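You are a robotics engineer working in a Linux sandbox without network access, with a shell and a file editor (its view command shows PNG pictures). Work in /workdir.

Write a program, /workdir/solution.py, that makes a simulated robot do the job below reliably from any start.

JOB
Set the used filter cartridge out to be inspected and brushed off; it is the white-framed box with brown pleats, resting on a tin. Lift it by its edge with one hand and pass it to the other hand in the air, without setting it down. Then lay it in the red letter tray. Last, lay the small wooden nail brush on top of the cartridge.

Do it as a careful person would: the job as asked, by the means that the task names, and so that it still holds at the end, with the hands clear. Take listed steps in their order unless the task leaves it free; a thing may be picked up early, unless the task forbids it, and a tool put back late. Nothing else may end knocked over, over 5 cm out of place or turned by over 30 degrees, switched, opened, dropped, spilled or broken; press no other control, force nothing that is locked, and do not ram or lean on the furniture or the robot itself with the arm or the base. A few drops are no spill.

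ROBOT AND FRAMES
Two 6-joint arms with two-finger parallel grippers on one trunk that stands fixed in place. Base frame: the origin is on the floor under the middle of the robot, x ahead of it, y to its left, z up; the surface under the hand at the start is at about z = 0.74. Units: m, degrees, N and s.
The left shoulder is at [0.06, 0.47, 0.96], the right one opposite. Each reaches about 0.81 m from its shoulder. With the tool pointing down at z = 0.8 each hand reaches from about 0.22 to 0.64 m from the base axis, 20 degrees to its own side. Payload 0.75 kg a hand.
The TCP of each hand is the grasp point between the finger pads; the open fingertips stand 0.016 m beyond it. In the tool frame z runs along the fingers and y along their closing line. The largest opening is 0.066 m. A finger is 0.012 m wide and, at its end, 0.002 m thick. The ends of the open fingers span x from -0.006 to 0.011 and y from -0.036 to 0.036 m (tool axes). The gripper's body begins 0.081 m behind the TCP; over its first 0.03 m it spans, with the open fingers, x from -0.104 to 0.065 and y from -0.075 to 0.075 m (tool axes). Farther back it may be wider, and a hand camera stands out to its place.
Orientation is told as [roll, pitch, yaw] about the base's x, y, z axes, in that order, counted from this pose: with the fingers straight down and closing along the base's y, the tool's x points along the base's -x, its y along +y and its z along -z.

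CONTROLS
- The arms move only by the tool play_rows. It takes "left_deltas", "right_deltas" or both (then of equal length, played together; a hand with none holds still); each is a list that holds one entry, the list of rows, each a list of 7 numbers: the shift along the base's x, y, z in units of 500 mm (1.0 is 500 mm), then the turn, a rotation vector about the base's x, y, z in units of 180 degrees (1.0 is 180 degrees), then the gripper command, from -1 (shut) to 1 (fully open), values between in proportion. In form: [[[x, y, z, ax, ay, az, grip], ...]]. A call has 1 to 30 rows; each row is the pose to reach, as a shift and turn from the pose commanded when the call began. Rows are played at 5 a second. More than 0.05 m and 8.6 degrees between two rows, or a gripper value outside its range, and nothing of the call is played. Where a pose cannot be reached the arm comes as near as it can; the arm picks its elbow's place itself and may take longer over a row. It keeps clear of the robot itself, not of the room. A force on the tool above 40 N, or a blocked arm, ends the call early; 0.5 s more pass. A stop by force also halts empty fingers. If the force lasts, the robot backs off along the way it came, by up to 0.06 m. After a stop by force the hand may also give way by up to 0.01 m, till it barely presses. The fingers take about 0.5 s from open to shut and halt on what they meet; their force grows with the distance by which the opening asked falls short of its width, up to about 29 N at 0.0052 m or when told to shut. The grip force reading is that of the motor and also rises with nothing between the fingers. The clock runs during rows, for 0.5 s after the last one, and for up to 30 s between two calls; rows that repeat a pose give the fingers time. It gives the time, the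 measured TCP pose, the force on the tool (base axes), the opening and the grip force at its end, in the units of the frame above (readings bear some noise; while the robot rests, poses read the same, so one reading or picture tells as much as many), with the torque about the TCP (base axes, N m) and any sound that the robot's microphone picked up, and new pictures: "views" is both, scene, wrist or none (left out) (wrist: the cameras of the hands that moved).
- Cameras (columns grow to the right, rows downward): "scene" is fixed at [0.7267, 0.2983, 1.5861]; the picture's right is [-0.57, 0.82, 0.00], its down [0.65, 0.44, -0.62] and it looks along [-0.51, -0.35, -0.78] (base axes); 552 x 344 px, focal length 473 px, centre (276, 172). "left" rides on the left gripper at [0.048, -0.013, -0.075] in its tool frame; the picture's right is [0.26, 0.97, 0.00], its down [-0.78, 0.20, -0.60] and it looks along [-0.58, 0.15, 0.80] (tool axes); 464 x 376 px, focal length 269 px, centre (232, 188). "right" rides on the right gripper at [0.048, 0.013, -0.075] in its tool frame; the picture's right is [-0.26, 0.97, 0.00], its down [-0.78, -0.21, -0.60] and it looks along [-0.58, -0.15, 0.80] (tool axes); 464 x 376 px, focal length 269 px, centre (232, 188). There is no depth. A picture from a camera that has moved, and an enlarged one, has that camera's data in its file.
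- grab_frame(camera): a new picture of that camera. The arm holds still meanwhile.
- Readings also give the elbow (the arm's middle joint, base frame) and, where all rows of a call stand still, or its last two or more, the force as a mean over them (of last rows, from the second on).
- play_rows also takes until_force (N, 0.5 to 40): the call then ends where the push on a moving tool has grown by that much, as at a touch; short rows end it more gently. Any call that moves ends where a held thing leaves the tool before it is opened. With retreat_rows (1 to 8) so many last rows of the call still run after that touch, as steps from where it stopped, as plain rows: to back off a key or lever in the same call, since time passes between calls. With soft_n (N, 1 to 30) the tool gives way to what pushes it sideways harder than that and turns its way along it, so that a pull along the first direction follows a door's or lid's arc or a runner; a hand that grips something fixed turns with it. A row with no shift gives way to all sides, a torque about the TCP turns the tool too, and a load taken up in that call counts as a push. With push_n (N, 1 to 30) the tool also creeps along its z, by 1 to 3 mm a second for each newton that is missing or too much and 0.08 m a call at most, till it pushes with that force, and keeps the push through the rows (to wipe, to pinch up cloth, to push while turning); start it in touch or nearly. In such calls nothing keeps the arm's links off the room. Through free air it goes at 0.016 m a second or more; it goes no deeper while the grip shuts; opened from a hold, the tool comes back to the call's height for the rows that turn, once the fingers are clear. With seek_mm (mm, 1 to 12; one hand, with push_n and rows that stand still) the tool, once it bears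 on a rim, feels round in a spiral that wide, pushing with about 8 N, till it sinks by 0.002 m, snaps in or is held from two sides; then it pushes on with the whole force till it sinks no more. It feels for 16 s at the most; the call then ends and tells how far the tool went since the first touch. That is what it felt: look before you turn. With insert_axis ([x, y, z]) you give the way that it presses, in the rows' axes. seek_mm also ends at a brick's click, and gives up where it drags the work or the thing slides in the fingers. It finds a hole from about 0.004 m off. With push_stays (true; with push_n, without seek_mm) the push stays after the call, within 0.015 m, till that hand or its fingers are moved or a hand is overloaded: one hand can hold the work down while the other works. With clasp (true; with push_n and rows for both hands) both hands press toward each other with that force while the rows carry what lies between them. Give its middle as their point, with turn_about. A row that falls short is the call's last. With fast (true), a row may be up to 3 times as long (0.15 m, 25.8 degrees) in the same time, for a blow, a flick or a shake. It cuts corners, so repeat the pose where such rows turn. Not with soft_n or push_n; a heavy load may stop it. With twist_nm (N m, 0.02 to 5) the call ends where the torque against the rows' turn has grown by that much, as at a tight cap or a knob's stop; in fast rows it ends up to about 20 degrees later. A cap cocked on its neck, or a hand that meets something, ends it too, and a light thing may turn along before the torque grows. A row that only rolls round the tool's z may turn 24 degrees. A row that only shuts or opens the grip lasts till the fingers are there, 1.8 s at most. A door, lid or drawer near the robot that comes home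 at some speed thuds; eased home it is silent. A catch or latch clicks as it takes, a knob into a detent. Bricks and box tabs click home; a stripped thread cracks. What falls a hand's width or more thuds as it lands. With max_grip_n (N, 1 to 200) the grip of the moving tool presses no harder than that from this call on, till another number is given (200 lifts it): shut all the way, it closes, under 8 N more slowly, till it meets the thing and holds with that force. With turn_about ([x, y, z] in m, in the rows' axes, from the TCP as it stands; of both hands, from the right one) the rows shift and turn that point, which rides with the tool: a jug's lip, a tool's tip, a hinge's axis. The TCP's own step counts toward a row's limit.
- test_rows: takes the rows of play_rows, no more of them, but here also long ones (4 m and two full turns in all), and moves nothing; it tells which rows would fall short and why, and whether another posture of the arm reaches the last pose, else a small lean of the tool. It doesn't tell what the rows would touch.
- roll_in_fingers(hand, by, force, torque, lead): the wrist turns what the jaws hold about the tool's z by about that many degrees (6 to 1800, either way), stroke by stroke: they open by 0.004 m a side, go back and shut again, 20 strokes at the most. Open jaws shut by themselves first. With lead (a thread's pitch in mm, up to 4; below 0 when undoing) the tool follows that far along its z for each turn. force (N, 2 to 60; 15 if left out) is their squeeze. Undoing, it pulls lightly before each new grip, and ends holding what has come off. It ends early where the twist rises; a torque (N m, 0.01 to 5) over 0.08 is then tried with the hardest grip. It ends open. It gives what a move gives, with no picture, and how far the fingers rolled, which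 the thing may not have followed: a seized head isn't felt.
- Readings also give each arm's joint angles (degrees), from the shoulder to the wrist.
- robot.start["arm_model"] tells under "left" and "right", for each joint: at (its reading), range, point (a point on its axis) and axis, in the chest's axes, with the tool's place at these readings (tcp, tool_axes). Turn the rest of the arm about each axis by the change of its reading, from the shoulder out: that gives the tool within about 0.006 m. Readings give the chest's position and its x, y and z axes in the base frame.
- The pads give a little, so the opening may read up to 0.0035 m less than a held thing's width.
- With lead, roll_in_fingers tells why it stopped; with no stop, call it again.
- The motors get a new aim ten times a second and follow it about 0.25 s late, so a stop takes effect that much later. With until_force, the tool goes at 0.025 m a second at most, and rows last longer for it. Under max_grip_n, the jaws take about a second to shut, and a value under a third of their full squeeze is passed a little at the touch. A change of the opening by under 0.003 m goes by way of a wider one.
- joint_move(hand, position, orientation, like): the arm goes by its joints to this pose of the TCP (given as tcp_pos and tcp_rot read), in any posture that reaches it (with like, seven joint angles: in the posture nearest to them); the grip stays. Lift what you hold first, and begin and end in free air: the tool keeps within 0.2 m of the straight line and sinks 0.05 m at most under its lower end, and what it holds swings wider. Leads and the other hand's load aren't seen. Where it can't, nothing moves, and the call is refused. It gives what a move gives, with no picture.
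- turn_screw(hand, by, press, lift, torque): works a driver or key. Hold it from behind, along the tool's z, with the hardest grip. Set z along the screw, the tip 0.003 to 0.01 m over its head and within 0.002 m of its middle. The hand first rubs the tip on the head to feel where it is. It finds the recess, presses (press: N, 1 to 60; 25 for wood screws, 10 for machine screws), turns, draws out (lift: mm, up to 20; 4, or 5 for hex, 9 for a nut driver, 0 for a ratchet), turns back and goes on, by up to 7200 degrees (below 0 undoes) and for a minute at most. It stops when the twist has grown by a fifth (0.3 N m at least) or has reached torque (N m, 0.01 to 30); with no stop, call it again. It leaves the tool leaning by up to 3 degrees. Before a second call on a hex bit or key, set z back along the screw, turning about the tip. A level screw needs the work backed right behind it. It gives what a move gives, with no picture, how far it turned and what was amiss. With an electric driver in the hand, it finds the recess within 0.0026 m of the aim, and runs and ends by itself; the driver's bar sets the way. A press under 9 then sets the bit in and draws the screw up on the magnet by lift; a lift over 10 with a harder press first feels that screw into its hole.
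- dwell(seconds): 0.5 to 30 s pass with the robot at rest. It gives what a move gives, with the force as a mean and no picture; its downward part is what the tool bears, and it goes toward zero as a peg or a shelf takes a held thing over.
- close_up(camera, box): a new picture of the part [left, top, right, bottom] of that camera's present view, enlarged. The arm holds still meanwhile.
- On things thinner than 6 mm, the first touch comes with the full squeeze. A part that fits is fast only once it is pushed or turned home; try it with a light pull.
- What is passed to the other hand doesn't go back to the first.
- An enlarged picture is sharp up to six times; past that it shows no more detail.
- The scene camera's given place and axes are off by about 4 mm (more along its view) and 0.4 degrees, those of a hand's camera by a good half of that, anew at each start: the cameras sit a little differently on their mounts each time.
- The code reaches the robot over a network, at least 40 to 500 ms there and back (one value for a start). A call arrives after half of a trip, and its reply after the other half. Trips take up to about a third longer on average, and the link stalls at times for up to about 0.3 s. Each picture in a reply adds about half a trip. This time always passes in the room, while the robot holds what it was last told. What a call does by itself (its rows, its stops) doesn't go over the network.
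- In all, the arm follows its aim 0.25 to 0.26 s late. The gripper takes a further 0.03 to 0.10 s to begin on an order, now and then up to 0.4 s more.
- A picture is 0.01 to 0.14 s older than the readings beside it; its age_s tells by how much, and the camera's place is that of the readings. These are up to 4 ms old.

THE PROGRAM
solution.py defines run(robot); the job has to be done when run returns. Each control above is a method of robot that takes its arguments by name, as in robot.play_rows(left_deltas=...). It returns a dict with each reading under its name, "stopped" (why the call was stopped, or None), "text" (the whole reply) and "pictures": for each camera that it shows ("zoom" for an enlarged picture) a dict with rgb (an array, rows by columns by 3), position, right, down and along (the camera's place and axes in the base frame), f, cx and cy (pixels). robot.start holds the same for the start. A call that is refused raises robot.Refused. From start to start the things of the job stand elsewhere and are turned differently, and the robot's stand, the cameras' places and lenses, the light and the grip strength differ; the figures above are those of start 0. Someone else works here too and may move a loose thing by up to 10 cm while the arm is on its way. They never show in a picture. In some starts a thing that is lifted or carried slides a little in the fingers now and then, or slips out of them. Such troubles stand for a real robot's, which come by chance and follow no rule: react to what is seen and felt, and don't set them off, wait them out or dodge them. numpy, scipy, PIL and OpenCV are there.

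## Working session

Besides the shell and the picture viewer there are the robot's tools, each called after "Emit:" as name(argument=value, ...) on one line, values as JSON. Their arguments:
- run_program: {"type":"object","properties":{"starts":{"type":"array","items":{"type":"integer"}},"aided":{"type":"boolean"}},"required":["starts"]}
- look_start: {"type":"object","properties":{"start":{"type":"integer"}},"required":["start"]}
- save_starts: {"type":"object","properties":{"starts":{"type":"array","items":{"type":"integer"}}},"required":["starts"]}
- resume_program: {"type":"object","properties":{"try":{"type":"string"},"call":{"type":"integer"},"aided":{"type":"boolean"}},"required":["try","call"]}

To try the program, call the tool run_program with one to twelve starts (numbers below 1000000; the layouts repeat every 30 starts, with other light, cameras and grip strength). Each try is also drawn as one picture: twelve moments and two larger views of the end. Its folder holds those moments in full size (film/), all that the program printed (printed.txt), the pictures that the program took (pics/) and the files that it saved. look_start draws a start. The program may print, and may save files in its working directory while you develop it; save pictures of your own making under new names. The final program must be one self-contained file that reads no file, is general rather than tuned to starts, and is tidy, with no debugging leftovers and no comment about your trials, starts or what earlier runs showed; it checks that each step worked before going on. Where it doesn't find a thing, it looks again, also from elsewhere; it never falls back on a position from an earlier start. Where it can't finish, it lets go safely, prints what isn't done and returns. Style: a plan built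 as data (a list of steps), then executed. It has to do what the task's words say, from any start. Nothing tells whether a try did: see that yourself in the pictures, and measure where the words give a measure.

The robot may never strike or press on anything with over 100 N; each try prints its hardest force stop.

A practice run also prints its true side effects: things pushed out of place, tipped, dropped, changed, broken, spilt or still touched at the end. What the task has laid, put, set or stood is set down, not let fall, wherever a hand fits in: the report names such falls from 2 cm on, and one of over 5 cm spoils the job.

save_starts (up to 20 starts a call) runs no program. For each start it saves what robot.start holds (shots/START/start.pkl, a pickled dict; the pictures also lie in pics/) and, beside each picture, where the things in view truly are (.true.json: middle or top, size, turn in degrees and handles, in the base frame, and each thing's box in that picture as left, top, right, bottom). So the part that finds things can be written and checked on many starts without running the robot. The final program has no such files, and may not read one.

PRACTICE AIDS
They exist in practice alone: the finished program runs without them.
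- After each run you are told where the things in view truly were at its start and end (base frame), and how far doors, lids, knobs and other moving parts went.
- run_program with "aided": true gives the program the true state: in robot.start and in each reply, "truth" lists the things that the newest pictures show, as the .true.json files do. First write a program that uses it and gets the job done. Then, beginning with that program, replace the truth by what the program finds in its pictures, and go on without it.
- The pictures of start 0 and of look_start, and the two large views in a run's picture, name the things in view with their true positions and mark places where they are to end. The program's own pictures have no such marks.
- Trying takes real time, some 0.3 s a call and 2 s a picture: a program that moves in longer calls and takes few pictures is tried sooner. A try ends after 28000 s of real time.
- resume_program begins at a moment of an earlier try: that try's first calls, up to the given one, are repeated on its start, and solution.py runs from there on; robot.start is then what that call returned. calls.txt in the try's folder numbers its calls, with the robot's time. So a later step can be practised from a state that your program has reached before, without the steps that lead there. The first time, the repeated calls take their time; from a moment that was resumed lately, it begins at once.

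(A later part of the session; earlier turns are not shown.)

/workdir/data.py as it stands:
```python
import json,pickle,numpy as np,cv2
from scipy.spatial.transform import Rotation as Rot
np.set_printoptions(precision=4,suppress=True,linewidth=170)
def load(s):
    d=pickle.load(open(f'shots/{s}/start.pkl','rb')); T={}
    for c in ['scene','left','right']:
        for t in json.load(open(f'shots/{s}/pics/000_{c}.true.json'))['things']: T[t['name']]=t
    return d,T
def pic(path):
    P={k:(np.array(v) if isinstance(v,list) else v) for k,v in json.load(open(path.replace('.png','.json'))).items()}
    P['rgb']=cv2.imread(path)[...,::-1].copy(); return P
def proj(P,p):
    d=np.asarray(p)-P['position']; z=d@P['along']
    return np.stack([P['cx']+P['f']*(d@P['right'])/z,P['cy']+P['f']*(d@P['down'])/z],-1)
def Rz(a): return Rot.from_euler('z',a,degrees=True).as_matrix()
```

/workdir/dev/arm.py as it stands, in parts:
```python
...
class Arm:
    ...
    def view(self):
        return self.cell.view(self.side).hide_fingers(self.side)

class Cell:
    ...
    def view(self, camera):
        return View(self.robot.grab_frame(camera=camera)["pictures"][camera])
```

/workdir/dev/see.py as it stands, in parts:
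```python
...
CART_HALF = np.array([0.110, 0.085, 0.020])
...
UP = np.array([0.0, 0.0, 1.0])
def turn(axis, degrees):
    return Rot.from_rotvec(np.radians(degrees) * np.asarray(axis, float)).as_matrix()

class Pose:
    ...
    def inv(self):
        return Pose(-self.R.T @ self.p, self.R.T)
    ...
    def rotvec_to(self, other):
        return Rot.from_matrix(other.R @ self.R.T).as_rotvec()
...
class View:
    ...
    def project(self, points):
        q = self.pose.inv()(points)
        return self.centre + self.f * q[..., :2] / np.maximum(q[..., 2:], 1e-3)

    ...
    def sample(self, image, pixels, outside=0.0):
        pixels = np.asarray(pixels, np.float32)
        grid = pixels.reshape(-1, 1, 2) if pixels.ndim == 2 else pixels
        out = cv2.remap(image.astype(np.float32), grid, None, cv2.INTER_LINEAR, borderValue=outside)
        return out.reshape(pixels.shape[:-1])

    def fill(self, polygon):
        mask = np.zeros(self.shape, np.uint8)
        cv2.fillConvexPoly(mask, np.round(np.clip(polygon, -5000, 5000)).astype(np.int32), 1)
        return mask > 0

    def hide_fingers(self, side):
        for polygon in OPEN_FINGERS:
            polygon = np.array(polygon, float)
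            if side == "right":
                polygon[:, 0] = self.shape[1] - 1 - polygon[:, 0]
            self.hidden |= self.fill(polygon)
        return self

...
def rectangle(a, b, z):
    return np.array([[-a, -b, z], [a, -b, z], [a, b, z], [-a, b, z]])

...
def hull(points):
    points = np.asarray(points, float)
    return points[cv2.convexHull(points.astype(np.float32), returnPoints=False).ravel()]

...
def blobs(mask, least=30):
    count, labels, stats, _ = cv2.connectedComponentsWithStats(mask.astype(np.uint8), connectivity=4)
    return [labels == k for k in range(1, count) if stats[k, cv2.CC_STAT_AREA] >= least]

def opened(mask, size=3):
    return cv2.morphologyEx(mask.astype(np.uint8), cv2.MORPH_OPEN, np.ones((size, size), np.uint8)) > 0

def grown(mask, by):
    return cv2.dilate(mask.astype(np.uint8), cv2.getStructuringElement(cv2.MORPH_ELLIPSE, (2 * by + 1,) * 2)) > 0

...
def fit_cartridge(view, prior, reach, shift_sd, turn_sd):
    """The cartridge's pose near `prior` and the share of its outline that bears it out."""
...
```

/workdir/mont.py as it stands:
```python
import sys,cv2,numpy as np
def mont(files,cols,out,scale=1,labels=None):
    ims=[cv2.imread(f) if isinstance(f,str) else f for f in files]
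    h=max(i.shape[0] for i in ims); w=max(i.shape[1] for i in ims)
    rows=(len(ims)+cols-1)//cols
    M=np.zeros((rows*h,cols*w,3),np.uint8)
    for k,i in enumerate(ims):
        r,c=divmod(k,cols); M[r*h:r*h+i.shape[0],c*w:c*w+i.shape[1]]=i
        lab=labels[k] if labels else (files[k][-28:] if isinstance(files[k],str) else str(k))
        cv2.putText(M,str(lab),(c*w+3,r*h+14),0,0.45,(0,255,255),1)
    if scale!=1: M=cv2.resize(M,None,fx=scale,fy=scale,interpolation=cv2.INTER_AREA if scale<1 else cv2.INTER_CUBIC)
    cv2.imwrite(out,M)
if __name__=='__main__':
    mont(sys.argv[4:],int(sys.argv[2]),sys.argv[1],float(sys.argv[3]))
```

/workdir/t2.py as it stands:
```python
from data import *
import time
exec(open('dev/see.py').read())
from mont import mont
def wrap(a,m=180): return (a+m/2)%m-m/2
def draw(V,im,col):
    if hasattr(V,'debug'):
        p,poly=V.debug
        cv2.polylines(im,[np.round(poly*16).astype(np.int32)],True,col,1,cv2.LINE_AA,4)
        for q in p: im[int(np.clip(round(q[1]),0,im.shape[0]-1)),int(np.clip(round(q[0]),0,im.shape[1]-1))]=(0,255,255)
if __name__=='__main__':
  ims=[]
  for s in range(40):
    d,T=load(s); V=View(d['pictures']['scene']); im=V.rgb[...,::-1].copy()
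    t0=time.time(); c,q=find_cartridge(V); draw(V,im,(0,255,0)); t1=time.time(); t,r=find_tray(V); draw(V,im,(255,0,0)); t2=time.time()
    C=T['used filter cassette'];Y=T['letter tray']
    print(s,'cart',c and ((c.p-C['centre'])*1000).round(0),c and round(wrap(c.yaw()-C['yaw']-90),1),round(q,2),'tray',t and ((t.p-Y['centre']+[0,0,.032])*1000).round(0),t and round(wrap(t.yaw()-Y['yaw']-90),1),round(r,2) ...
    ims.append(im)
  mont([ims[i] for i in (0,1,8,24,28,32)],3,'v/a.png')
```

Emit:
run_program(starts=[3], aided=true)

```text
start 3: the program ran to its end; ended at 96 s after 83 calls; force stops 0; side effects: ring tin was pushed out of place; filter pad used was dropped, not set down; picture: runs/005_start3/film.png
truly, at the start (base frame, m): used filter cassette middle [0.37, 0.15, 0.87], turned -90.0 degrees; offcut tray top [0.41, -0.15, 0.744], turned -90.0 degrees; nail brush middle [0.263, -0.403, 0.757], turned -111.0 degrees; letter tray middle [0.41, -0.15, 0.772], turned -90.0 degrees; key ring tin middle [0.37, 0.15, 0.78], turned -90.0 degrees; amber laser shield middle [0.772, -0.275, 1.06], slid to 0.165 (shut 0.0, open 0.165); metal card middle [0.569, 0.041, 0.743], turned -90.0 degrees
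truly, at the end (base frame, m): used filter cassette middle [0.322, 0.089, 0.76], turned -101.0 degrees; offcut tray top [0.409, -0.155, 0.744], turned -90.0 degrees; nail brush middle [0.355, -0.381, 0.757], turned -111.0 degrees; lid middle [0.407, 0.203, 0.828], turned -92.0 degrees; key ring tin middle [0.407, 0.203, 0.78], turned -92.0 degrees; letter tray middle [0.409, -0.155, 0.772], turned -90.0 degrees; grey spacer middle [0.538, 0.084, 0.748], turned -90.0 degrees; metal card middle [0.569, 0.041, 0.743], turned -90.0 degrees; metal card middle [0.568, 0.04, 0.74], turned -90.0 degrees; grey spacer middle [0.597, 0.084, 0.748], turned -90.0 degrees
truly, parts that move: amber laser shield slides from 0 (shut) to 165 (open) mm: 165 at the start, 165 to 165 on the way, 165 at the end
74, 0.78] 
w0 l [ 0.2355 -0.0168  0.9918] [-45.4, -0.1, 0.4] 0.0661 [-2.7, 7.3, 1.3] | cart [0.322, 0.089, 0.76] -101.0 0 [0.74, 0.78] 
w0 r [ 0.407  -0.1911  0.8163] [47.8, 1.4, -0.2] 0.066 [-3.7, -2.4, -0.9] | cart [0.322, 0.089, 0.76] -101.0 0 [0.74, 0.78] 
w1 l [ 0.2355 -0.017   0.9919] [-45.4, -0.1, 0.4] 0.0661 [-1.6, 6.1, 0.9] | cart [0.322, 0.089, 0.76] -101.0 0 [0.74, 0.78] 
w1 r [ 0.4112 -0.1785  0.8145] [45.8, -1.0, 0.3] 0.066 [-10.5, -5.7, 5.4] | cart [0.322, 0.089, 0.76] -101.0 0 [0.74, 0.78] 
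w2 l [ 0.2357 -0.0174  0.9918] [-45.4, -0.1, 0.4] 0.0661 [-2.9, 6.6, 0.8] | cart [0.322, 0.089, 0.76] -101.0 0 [0.74, 0.78] 
w2 r [ 0.4098 -0.1886  0.8009] [40.6, -0.1, 0.1] 0.066 [-10.2, -4.9, 5.1] | cart [0.322, 0.089, 0.76] -101.0 0 [0.74, 0.78] 
w3 l [ 0.2358 -0.0175  0.9918] [-45.4, -0.1, 0.4] 0.0661 [-1.2, 5.3, 1.2] | cart [0.322, 0.089, 0.76] -101.0 0 [0.74, 0.78] 
w3 r [ 0.4056 -0.199   0.7907] [34.0, 1.2, 0.4] 0.0653 [0.4, 0.1, -5.8] | cart [0.322, 0.089, 0.76] -101.0 0 [0.74, 0.78] 
out l [ 0.2358 -0.0177  0.9918] [-45.4, -0.1, 0.4] 0.0661 [-1.8, 4.4, 2.1] | cart [0.322, 0.089, 0.76] -101.0 0 [0.74, 0.78] 
Bhigh r [ 0.2631 -0.4023  0.9582] [1.8, -0.1, 68.7] 0.0661 [12.4, 4.9, 0.8] | cart [0.322, 0.089, 0.76] -101.0 0 [0.74, 0.78] 
Blook r [ 0.2626 -0.4041  0.8544] [0.7, -0.7, 68.8] 0.0661 [0.5, -0.5, 7.8] | cart [0.322, 0.089, 0.76] -101.0 0 [0.74, 0.78] 
Bin r [ 0.2635 -0.4022  0.7696] [-0.1, -0.1, 69.0] 0.0661 [2.7, 0.8, 8.4] | cart [0.322, 0.089, 0.76] -101.0 0 [0.74, 0.78] 
Bshut r [ 0.2634 -0.4023  0.7691] [-0.2, -0.1, 69.0] 0.0 [1.6, 1.3, 7.9] | cart [0.322, 0.089, 0.76] -101.0 0 [0.74, 0.78] 
Bup r [ 0.256  -0.4046  0.8592] [1.6, 1.1, 69.3] 0.0 [0.6, 2.3, -12.1] | cart [0.322, 0.089, 0.76] -101.0 0 [0.74, 0.78] 
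Bup r [ 0.256  -0.4046  0.8592] [1.6, 1.1, 69.3] 0.0 [0.6, 2.3, -12.1] | cart [0.322, 0.089, 0.76] -101.0 0 [0.74, 0.78] 
Bover r [0.3253 0.0628 0.8784] [-0.8, -2.2, 3.5] 0.0 [-5.5, -11.9, 1.6] | cart [0.322, 0.089, 0.76] -101.0 0 [0.74, 0.78] 
Bdown r [0.3223 0.0689 0.8518] [-0.5, -1.6, 1.9] 0.0 [-5.2, -9.3, 2.5] | cart [0.322, 0.089, 0.76] -101.0 0 [0.74, 0.78] 
Bdone r [0.3216 0.0683 0.8513] [-0.9, -1.4, 1.9] 0.0656 [-1.1, -3.4, 1.6] | cart [0.322, 0.089, 0.76] -101.0 0 [0.74, 0.78] 
final r [0.1777 0.0449 0.9023] [-3.8, -3.8, 9.1] 0.0656 [6.5, 27.2, 0.8] | cart [0.322, 0.089, 0.76] -101.0 0 [0.74, 0.78] 
final r [0.1777 0.0449 0.9023] [-3.8, -3.8, 9.1] 0.0656 [6.5, 27.2, 0.8] | cart [0.322, 0.089, 0.76] -101.0 0 [0.74, 0.78]
```

```bash
cd /workdir; head -22 runs/005_start3/printed.txt | cut -c1-220
```

```text
Rsurvey r [ 0.1874 -0.2277  1.0209] [-0.8, 0.2, 0.1] 0.066 [6.9, 11.3, 4.4] | cart [0.37, 0.15, 0.87] -90.0 0 [0.85, 0.89] 
Llook l [0.2608 0.2413 0.9861] [-50.3, 0.4, 0.4] 0.0663 [12.5, -6.7, -1.0] | cart [0.37, 0.15, 0.87] -90.0 0 [0.85, 0.89] 
Lhigh l [0.3364 0.3002 0.9278] [-90.7, 0.8, 0.3] 0.0663 [-6.9, -1.5, 6.2] | cart [0.37, 0.15, 0.87] -90.0 0 [0.85, 0.89] 
Lpre l [0.3701 0.2805 0.8695] [-90.1, 0.0, 0.2] 0.0663 [-8.4, 1.0, 7.5] | cart [0.37, 0.15, 0.87] -90.0 0 [0.85, 0.89] 
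Lin l [0.3697 0.2141 0.8698] [-90.0, 0.1, 0.4] 0.0663 [-8.5, 3.5, 6.1] | cart [0.37, 0.15, 0.87] -90.0 0 [0.85, 0.89] 
Lshut l [0.3705 0.2135 0.8697] [-90.0, 0.1, 0.4] 0.0401 [-6.1, 2.1, 6.2] | cart [0.37, 0.15, 0.87] -90.0 0 [0.849, 0.891] 
Lheld l [0.3776 0.0663 0.954 ] [-89.7, -1.2, -0.4] 0.0397 [-9.9, 8.1, 2.4] | cart [0.375, 0.001, 0.954] -91.0 2 [0.93, 0.979] 
held r [ 0.1866 -0.2286  1.0211] [-0.7, 0.0, 0.2] 0.066 [3.9, 6.1, -0.1] | cart [0.375, 0.001, 0.954] -91.0 2 [0.93, 0.978] 
Rlook r [ 0.2628 -0.0906  1.0686] [49.8, -0.2, -0.3] 0.066 [-6.5, -7.6, -0.1] | cart [0.376, 0.001, 0.955] -91.0 2 [0.93, 0.979] 
Rhigh r [ 0.3724 -0.1494  1.0063] [89.8, 0.6, -0.6] 0.066 [-11.5, -2.4, 4.7] | cart [0.376, 0.0, 0.955] -91.0 2 [0.931, 0.979] 
Rpre r [ 0.3766 -0.1293  0.9554] [90.2, -0.1, 0.0] 0.066 [-8.9, -5.0, 6.7] | cart [0.376, 0.0, 0.955] -91.0 2 [0.93, 0.979] 
Rin r [ 0.3992 -0.0817  0.9523] [89.5, 0.0, -3.8] 0.066 [-2.2, -34.2, 3.1] | cart [0.391, 0.01, 0.953] -84.0 2 [0.93, 0.976] 
Rshut r [ 0.3937 -0.0765  0.9474] [88.9, 0.8, -2.9] 0.0 [-0.3, -28.4, -0.8] | cart [0.389, 0.014, 0.964] -85.0 8 [0.932, 0.997] 
Rheld r [ 0.3693 -0.0558  0.9495] [89.2, 0.8, 0.8] 0.0 [-4.7, -3.4, 0.9] | cart [0.375, 0.098, 0.921] -91.0 31 [0.857, 0.984] 
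hover r [ 0.4144 -0.1719  0.896 ] [57.4, -2.5, 0.0] 0.0 [2.0, -0.1, 6.0] | cart [0.322, 0.089, 0.76] -101.0 0 [0.74, 0.78] 
watch l [ 0.2351 -0.0154  0.9904] [-45.2, 0.1, 0.4] 0.0661 [-5.7, 13.2, -1.0] | cart [0.322, 0.089, 0.76] -101.0 0 [0.74, 0.78] 
hover r [ 0.4143 -0.172   0.8951] [57.4, -2.3, 0.0] 0.0 [-0.7, -1.1, 5.9] | cart [0.322, 0.089, 0.76] -101.0 0 [0.74, 0.78] 
touch l [ 0.2354 -0.0162  0.9912] [-45.3, 0.0, 0.4] 0.0661 [-3.9, 9.5, 0.4] | cart [0.322, 0.089, 0.76] -101.0 0 [0.74, 0.78] 
open l [ 0.2354 -0.0165  0.9917] [-45.3, -0.1, 0.4] 0.0661 [-3.0, 7.8, 0.8] | cart [0.322, 0.089, 0.76] -101.0 0 [0.74, 0.78] 
w0 l [ 0.2355 -0.0168  0.9918] [-45.4, -0.1, 0.4] 0.0661 [-2.7, 7.3, 1.3] | cart [0.322, 0.089, 0.76] -101.0 0 [0.74, 0.78] 
w0 r [ 0.407  -0.1911  0.8163] [47.8, 1.4, -0.2] 0.066 [-3.7, -2.4, -0.9] | cart [0.322, 0.089, 0.76] -101.0 0 [0.74, 0.78] 
w1 l [ 0.2355 -0.017   0.9919] [-45.4, -0.1, 0.4] 0.0661 [-1.6, 6.1, 0.9] | cart [0.322, 0.089, 0.76] -101.0 0 [0.74, 0.78] 
```

View /workdir/runs/005_start3/film.png

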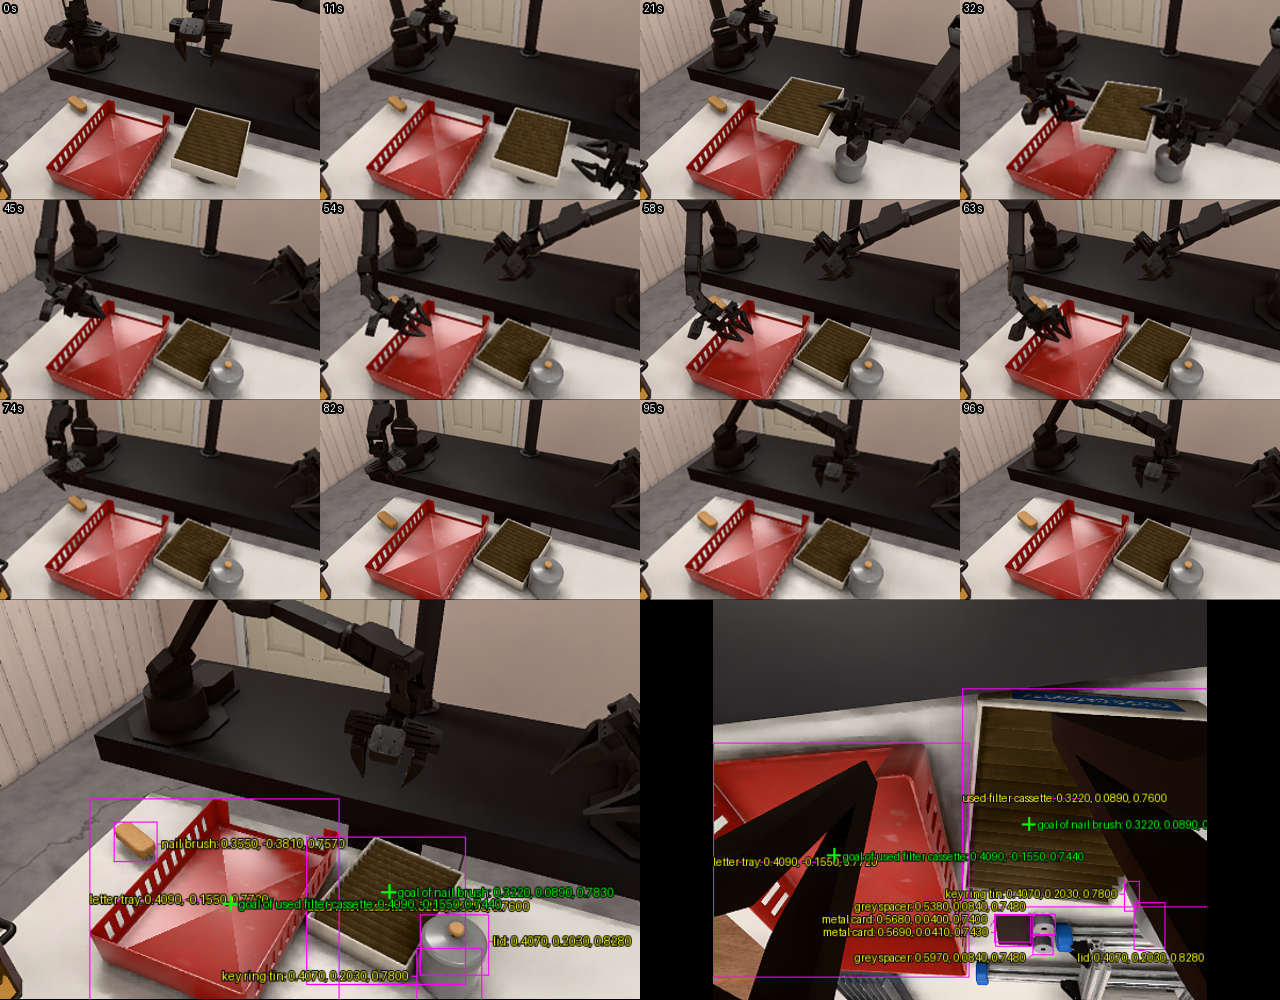

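```bash
cd /workdir; cat > t3.py <<'E'
from t2 import *
import sys
LOG=pickle.load(open(sys.argv[1]+'/log.pkl','rb'))
ims=[];labs=[]
for e in LOG:
    if e['tag'] in ('Bover','Bdown','Bdone','Rin'): print(e['tag'],[l for l in e['state']['text'].split('\n') if not l.startswith(('left_','right_','chest','time'))], e['state']['right_joint angles'])
    if e['tag'] in ('Llook','Lhigh','Rlook','Rhigh','held','Lpre','Rpre','Rin','Rsurvey','watch','Bhigh','Blook'):
        V=View(e['pic']); im=V.rgb[...,::-1].copy()
        if e['cam']!='scene': V.hide_fingers(e['cam'])
        t=e['truth']['used filter cassette']; T=Pose(t['centre'],turn(UP,t['yaw']+90))
        if e['tag'] in ('Llook','Lhigh','Rlook','Rhigh','held'):
            c,q=fit_cartridge(V,T,0.05,0.03,8); draw(V,im,(0,255,0))
            if c: print(e['tag'],'dp',((c.p-T.p)*1000).round(0),'drot',np.degrees(T.rotvec_to(c)).round(1),round(q,2))
        cv2.polylines(im,[V.project(T(rectangle(.11,.085,.02))).astype(np.int32)],True,(255,0,255),1)
        ims.append(im);labs.append(e['tag'])
mont(ims,4,'v/a.png',0.75,labs)
E
python3 t3.py runs/005_start3; sed -n 60,100p runs/005_start3/calls.txt | tr '\n' ';'
```

```text
Llook dp [14. -3.  2.] drot [-0.5 -2.2  0.7] 0.85
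Lhigh dp [15.  2.  2.] drot [ 0.6 -2.9  4.5] 0.87
held dp [7. 6. 3.] drot [ 0.3 -2.2  0.5] 0.8
Rlook dp [14.  2. -0.] drot [-0.9 -7.3 -0.7] 0.77
Rhigh dp [-19.  -0. -35.] drot [-5.3 -3.1  0. ] 0.35
Rin ["right joints allow a turn about the tool's z of: [230.0, -110.0]"] [30.1, 28.8, 0.0, 114.3, 117.9, 70.0, -57.9]
Bover ['right hand out of reach, approached as far as the arm can: row 17 (row 17: the arm is stretched; short by 0.026 m and 3.0 degrees)', "right joints allow a turn about the tool's z of: [110.0, -230.0]"] [64.3, 65.5, 0.0, 15.3, -2.3, 98.8, 60.4]
Bdown ['right hand out of reach, approached as far as the arm can: row 2 (row 2: joint 2 at its end (1 is at the shoulder); short by 0.01 m and 1.0 degrees)', "right joints allow a turn about the tool's z of: [110.0, -230.0]"] [64.6, 68.4, 0.0, 14.8, -1.6, 96.7, 62.5]
Bdone ['right hand out of reach, approached as far as the arm can: row 1 (row 1: joint 2 at its end (1 is at the shoulder); short by 0.023 m and 1.0 degrees)', "right joints allow a turn about the tool's z of: [110.0, -230.0]"] [64.6, 69.6, 0.0, 12.3, -1.6, 98.2, 62.5]
60 68.8 s play_rows;61 71.9 s play_rows;62 72.1 s grab_frame;63 73.9 s play_rows;64 74.1 s grab_frame;65 76.1 s play_rows;66 77.4 s play_rows;67 77.6 s grab_frame;68 79.7 s play_rows;69 79.9 s grab_frame;70 81.9 s play_rows;71 82.1 s grab_frame;72 82.4 s grab_frame;73 86.7 s play_rows;74 86.9 s grab_frame;75 88.3 s play_rows;76 89.5 s play_rows;77 89.7 s grab_frame;78 91.7 s play_rows;79 92.7 s play_rows;80 92.9 s grab_frame;81 95.0 s play_rows;82 95.2 s grab_frame;83 95.5 s grab_frame;
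```

View /workdir/v/a.png

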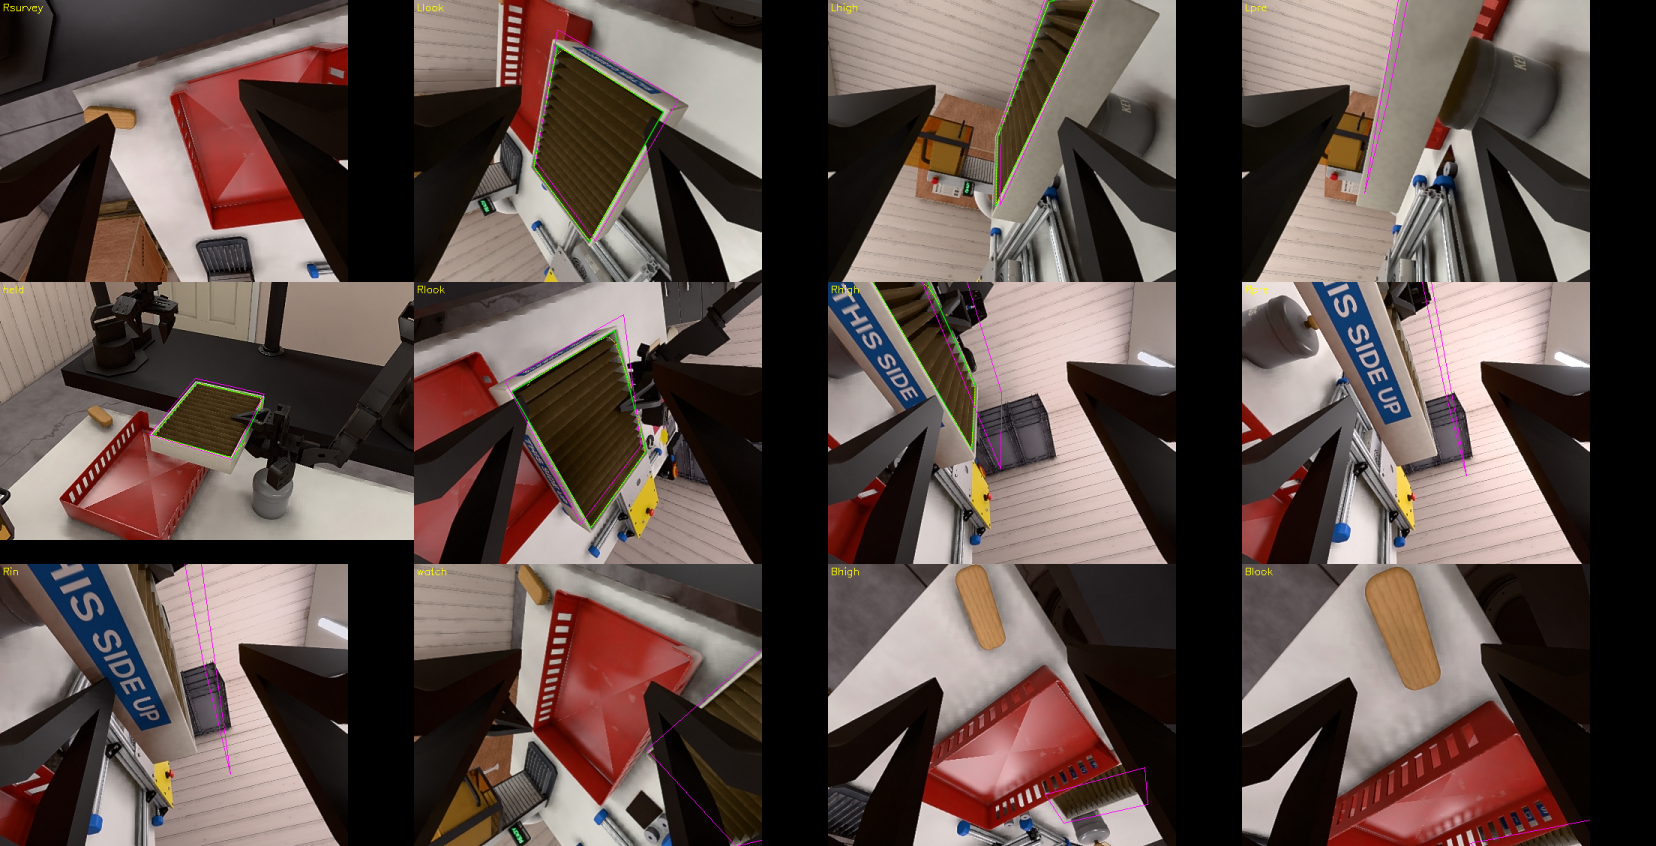

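```bash
cd /workdir; cat > dev/side.py <<'E'

def edge_frame(cartridge, heading):
    """Middle of the side face met along heading (x into the cartridge, z up), with its depth and half length."""
    way = turn(UP, heading)[:, 0]
    quarter = max(range(4), key=lambda k: (cartridge.R @ turn(UP, 90 * k))[:, 0] @ way)
    half_depth, half_length = CART_HALF[quarter % 2], CART_HALF[1 - quarter % 2]
    return Pose([0, 0, 0], turn(UP, 90 * quarter)) @ Pose([-half_depth, 0, 0]), 2 * half_depth, half_length

def face_lines(view, face, half_length, reach):
    """Picture points along the lower and the upper edge of the side face, and how clear the fainter is."""
    dz = 0.0004
    ts = np.arange(-half_length + 0.008, half_length - 0.008, 0.001)
    zs = np.arange(-0.024 - reach, 0.024 + reach, dz)
    t, z = np.meshgrid(ts, zs)
    pixels = view.project(face(np.stack([0 * t, t, z], -1)))
    label = np.zeros(view.shape, bool)
    blue = opened((np.abs(view.hue + 150) < 30) & (view.sat > 0.45) & (view.val > 0.08))
    parts = blobs(blue, 30)
    if parts and max(part.sum() for part in parts) > 600:
        label = grown(view.fill(hull(np.argwhere(max(parts, key=np.sum))[:, ::-1])), 3)
    usable = view.sample(~(view.hidden | label), pixels) > 0.99
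    shades = np.stack([view.sample(np.log(view.colour[..., c] + 0.03), pixels) for c in range(3)], -1)
    shades = cv2.blur(shades, (5, 1))
    shades = shades + 1.5 * (shades - shades.mean(axis=2, keepdims=True))
    step = np.linalg.norm(np.roll(shades, 2, axis=0) - np.roll(shades, -2, axis=0), axis=2)
    usable = cv2.erode(usable.astype(np.uint8), np.ones((5, 5), np.uint8), borderValue=0) > 0
    sharp = step / (cv2.dilate(step, np.ones((7, 1), np.uint8)) + 1e-6)
    evidence = (np.clip((step - 0.04) / 0.12, 0, 1) * sharp ** 2 * usable).astype(np.float32)
    inside = (view.sample((view.sat < 0.3) & (view.val > 0.15 * view.white), pixels) * usable).astype(np.float32)

    pivot = ts[usable.any(axis=0)].mean() if usable.any() else 0.0
    slopes = np.arange(-0.2, 0.2, 0.005)
    columns = np.broadcast_to(np.arange(len(ts), dtype=np.float32), t.shape).copy()
    def along(image):
        rows = [((z + slope * (t - pivot) - zs[0]) / dz).astype(np.float32) for slope in slopes]
        return np.array([cv2.remap(image, columns, r, cv2.INTER_LINEAR).sum(axis=1) for r in rows])
    count = along(usable.astype(np.float32))
    score = along(evidence) / (count + 15)
    pale = (along(inside) + 1) / (count + 1)
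    peaks = (score == cv2.dilate(score, np.ones((5, 7), np.uint8))) & (score > 0.25)
    lines = sorted(np.argwhere(peaks).tolist(), key=lambda k: -score[k[0], k[1]])[:25]
    best, pair = 0.0, None
    for i, low in lines:
        for j, high in lines:
            if 0.032 < (high - low) * dz < 0.05 and abs(slopes[i] - slopes[j]) < 0.07:
                between = np.arange(low + 6, high - 6)
                fan = np.round(np.interp(between, (low, high), (i, j))).astype(int)
                merit = np.sqrt(score[i, low] * score[j, high]) * (1 - score[fan, between].max()) * pale[fan, between].mean()
                if merit > best:
                    best, pair = merit, ((i, low), (j, high))
    if pair is None:
        return None, 0.0
    seen = ts[usable.any(axis=0)][[0, -1]]
    return [view.project(face(np.c_[[0, 0], seen, zs[k] + slopes[i] * (seen - pivot)])) for i, k in pair], best

def fit_face(view, face, half_length, reach):
    """The side face's pose from its two long edges; place along it and lean stay as given."""
    lines, merit = face_lines(view, face, half_length, reach)
    if lines is None:
        return None, 0.0
    sd = np.array([0.02, 0.03, 0.15, 0.15])
    def pose_of(x):
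        x = x * sd
        return face @ Pose([x[0], 0, x[1]], Rot.from_rotvec([x[2], 0, x[3]]).as_matrix())
    def residual(x):
        pose, off = pose_of(x), []
        behind = 0.003 if pose.inv()(view.pose.p)[2] > 0.02 else 0.0
        for points, depth, z in zip(lines, (0.0, behind), (-0.02, 0.02)):
            a, b = view.project(pose([[depth, -0.04, z], [depth, 0.04, z]]))
            off += list((points - a) @ [a[1] - b[1], b[0] - a[0]] / np.linalg.norm(b - a) / 0.5)
        return np.r_[off, x]
    view.lines = lines
    return pose_of(least_squares(residual, np.zeros(4)).x), merit
E
cat > t4.py <<'E'
from t2 import *
exec(open('dev/side.py').read())
items=[]
for e in pickle.load(open('runs/005_start3/log.pkl','rb')):
    if e['tag'] in ('Lhigh','Rhigh','Lpre','Rpre'): items.append((e['pic'],e['cam'],e['truth']['used filter cassette']['centre']))
for f in ('022','023','024'): items.append((pic(f'runs/003_start1/pics/{f}_left.png'),'left',[.37,.15,.87]))
for f in ('011','012'): items.append((pic(f'runs/004_start25/pics/{f}_left.png'),'left',[.42,.15,.87]))
for f in ('021','022','024'): items.append((pic(f'runs/004_start25/pics/{f}_right.png'),'right',[.382,0,.937]))
ims=[]
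for P,side,c in items:
    V=View(P).hide_fingers(side); C=Pose(c); off,depth,hl=edge_frame(C,-90 if side=='left' else 90); F=C@off
    t0=time.time(); G,m=fit_face(V,F,hl,0.035)
    im=V.rgb[...,::-1].copy()
    if G:
        print(side,((G.p-F.p)*1000).round(1),np.degrees(F.rotvec_to(G)).round(1),round(m,2),round(time.time()-t0,2))
        for l in V.lines: cv2.line(im,*[tuple(np.round(p*16).astype(int)) for p in l],(0,255,0),1,cv2.LINE_AA,4)
    else: print('none')
    ims.append(im)
mont(ims,4,'v/a.png',0.75)
E
python3 t4.py
```

```text
left [ 0.  -5.5 -3.4] [-0.  -2.3  3.1] 0.55 0.38
left [0.  2.3 1.1] [-0.  -2.7  3.4] 0.71 0.14
right [  0.    1.5 -27.2] [0.  2.1 6.4] 0.42 0.23
right [  0.    6.2 -25.1] [-0.  -2.7  0.9] 0.39 0.19
left [0.  6.9 1.1] [-0.  -1.6  5.4] 0.81 0.16
left [0.  4.9 0.6] [-0.  -2.4 10.2] 0.73 0.14
left [0.  4.3 0.7] [-0.  -1.9  6.3] 0.74 0.19
left [ 0.  -7.7  2.6] [-0.  -2.1  3.6] 0.54 0.23
left [0.  3.6 6.3] [-0.  -1.9  3.4] 0.71 0.23
right [  0.   20.  -12.6] [-0.  -0.9  3.2] 0.56 0.19
right [ 0.  14.3  0.5] [-0.  -2.6 -0. ] 0.52 0.23
right [0.  1.4 5.1] [-0.  -2.6 -0. ] 0.5 0.24
```

View /workdir/v/a.png

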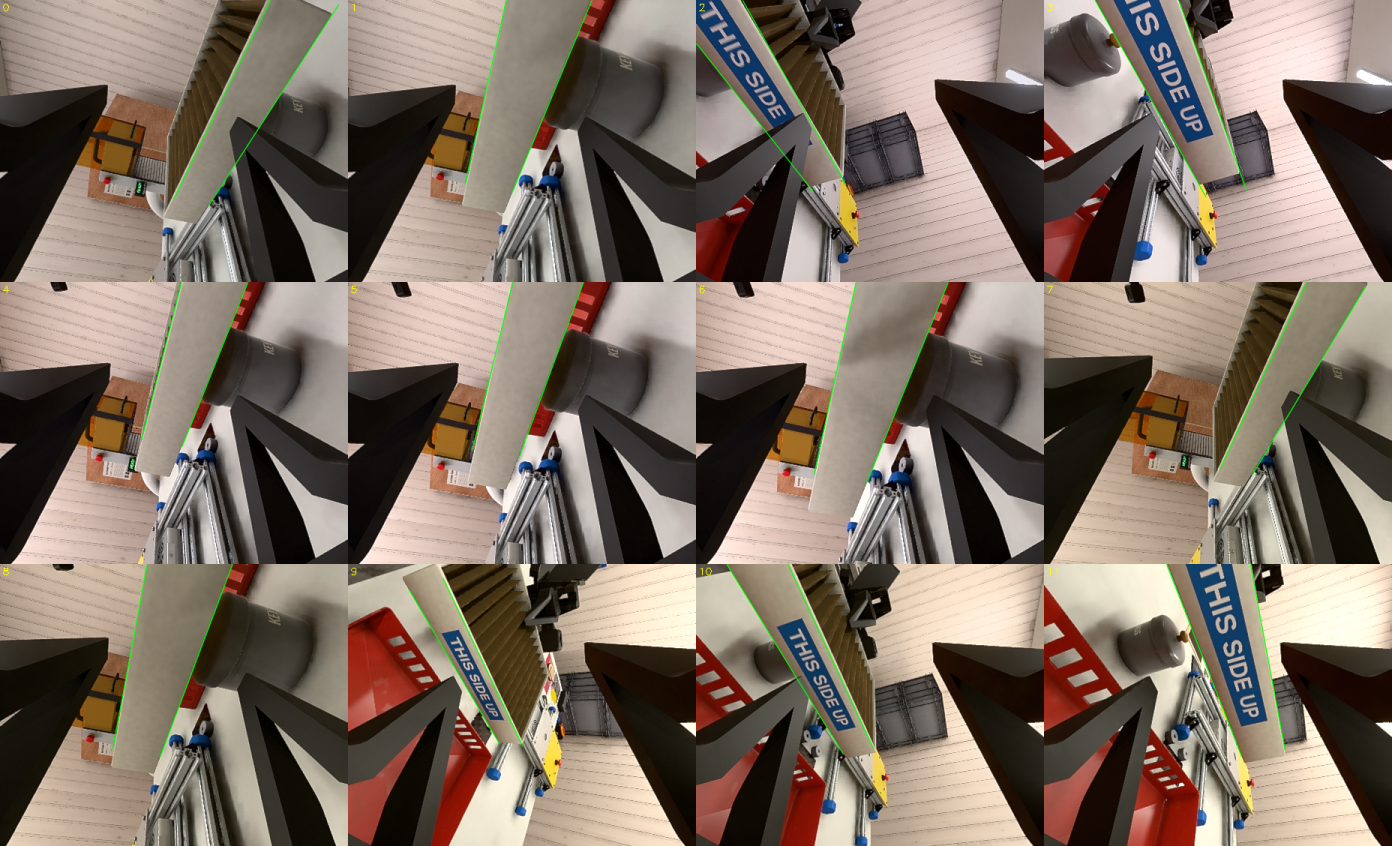

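```bash
cd /workdir; python3 - <<'E'
from t2 import *
ims=[]
for s,cam in [(16,'scene'),(19,'scene'),(29,'scene'),(11,'scene'),(1,'scene'),(38,'scene'),(18,'right'),(24,'right')]:
    d,T=load(s); V=View(d['pictures'][cam]); u=V.project(T['nail brush']['centre']).astype(int)+100
    pad=cv2.copyMakeBorder(V.rgb[...,::-1],100,100,100,100,0)
    ims.append(cv2.resize(pad[u[1]-30:u[1]+30,u[0]-40:u[0]+40],None,fx=4,fy=4,interpolation=cv2.INTER_CUBIC))
mont(ims,4,'v/a.png')
E
```

```text
(no output)
```

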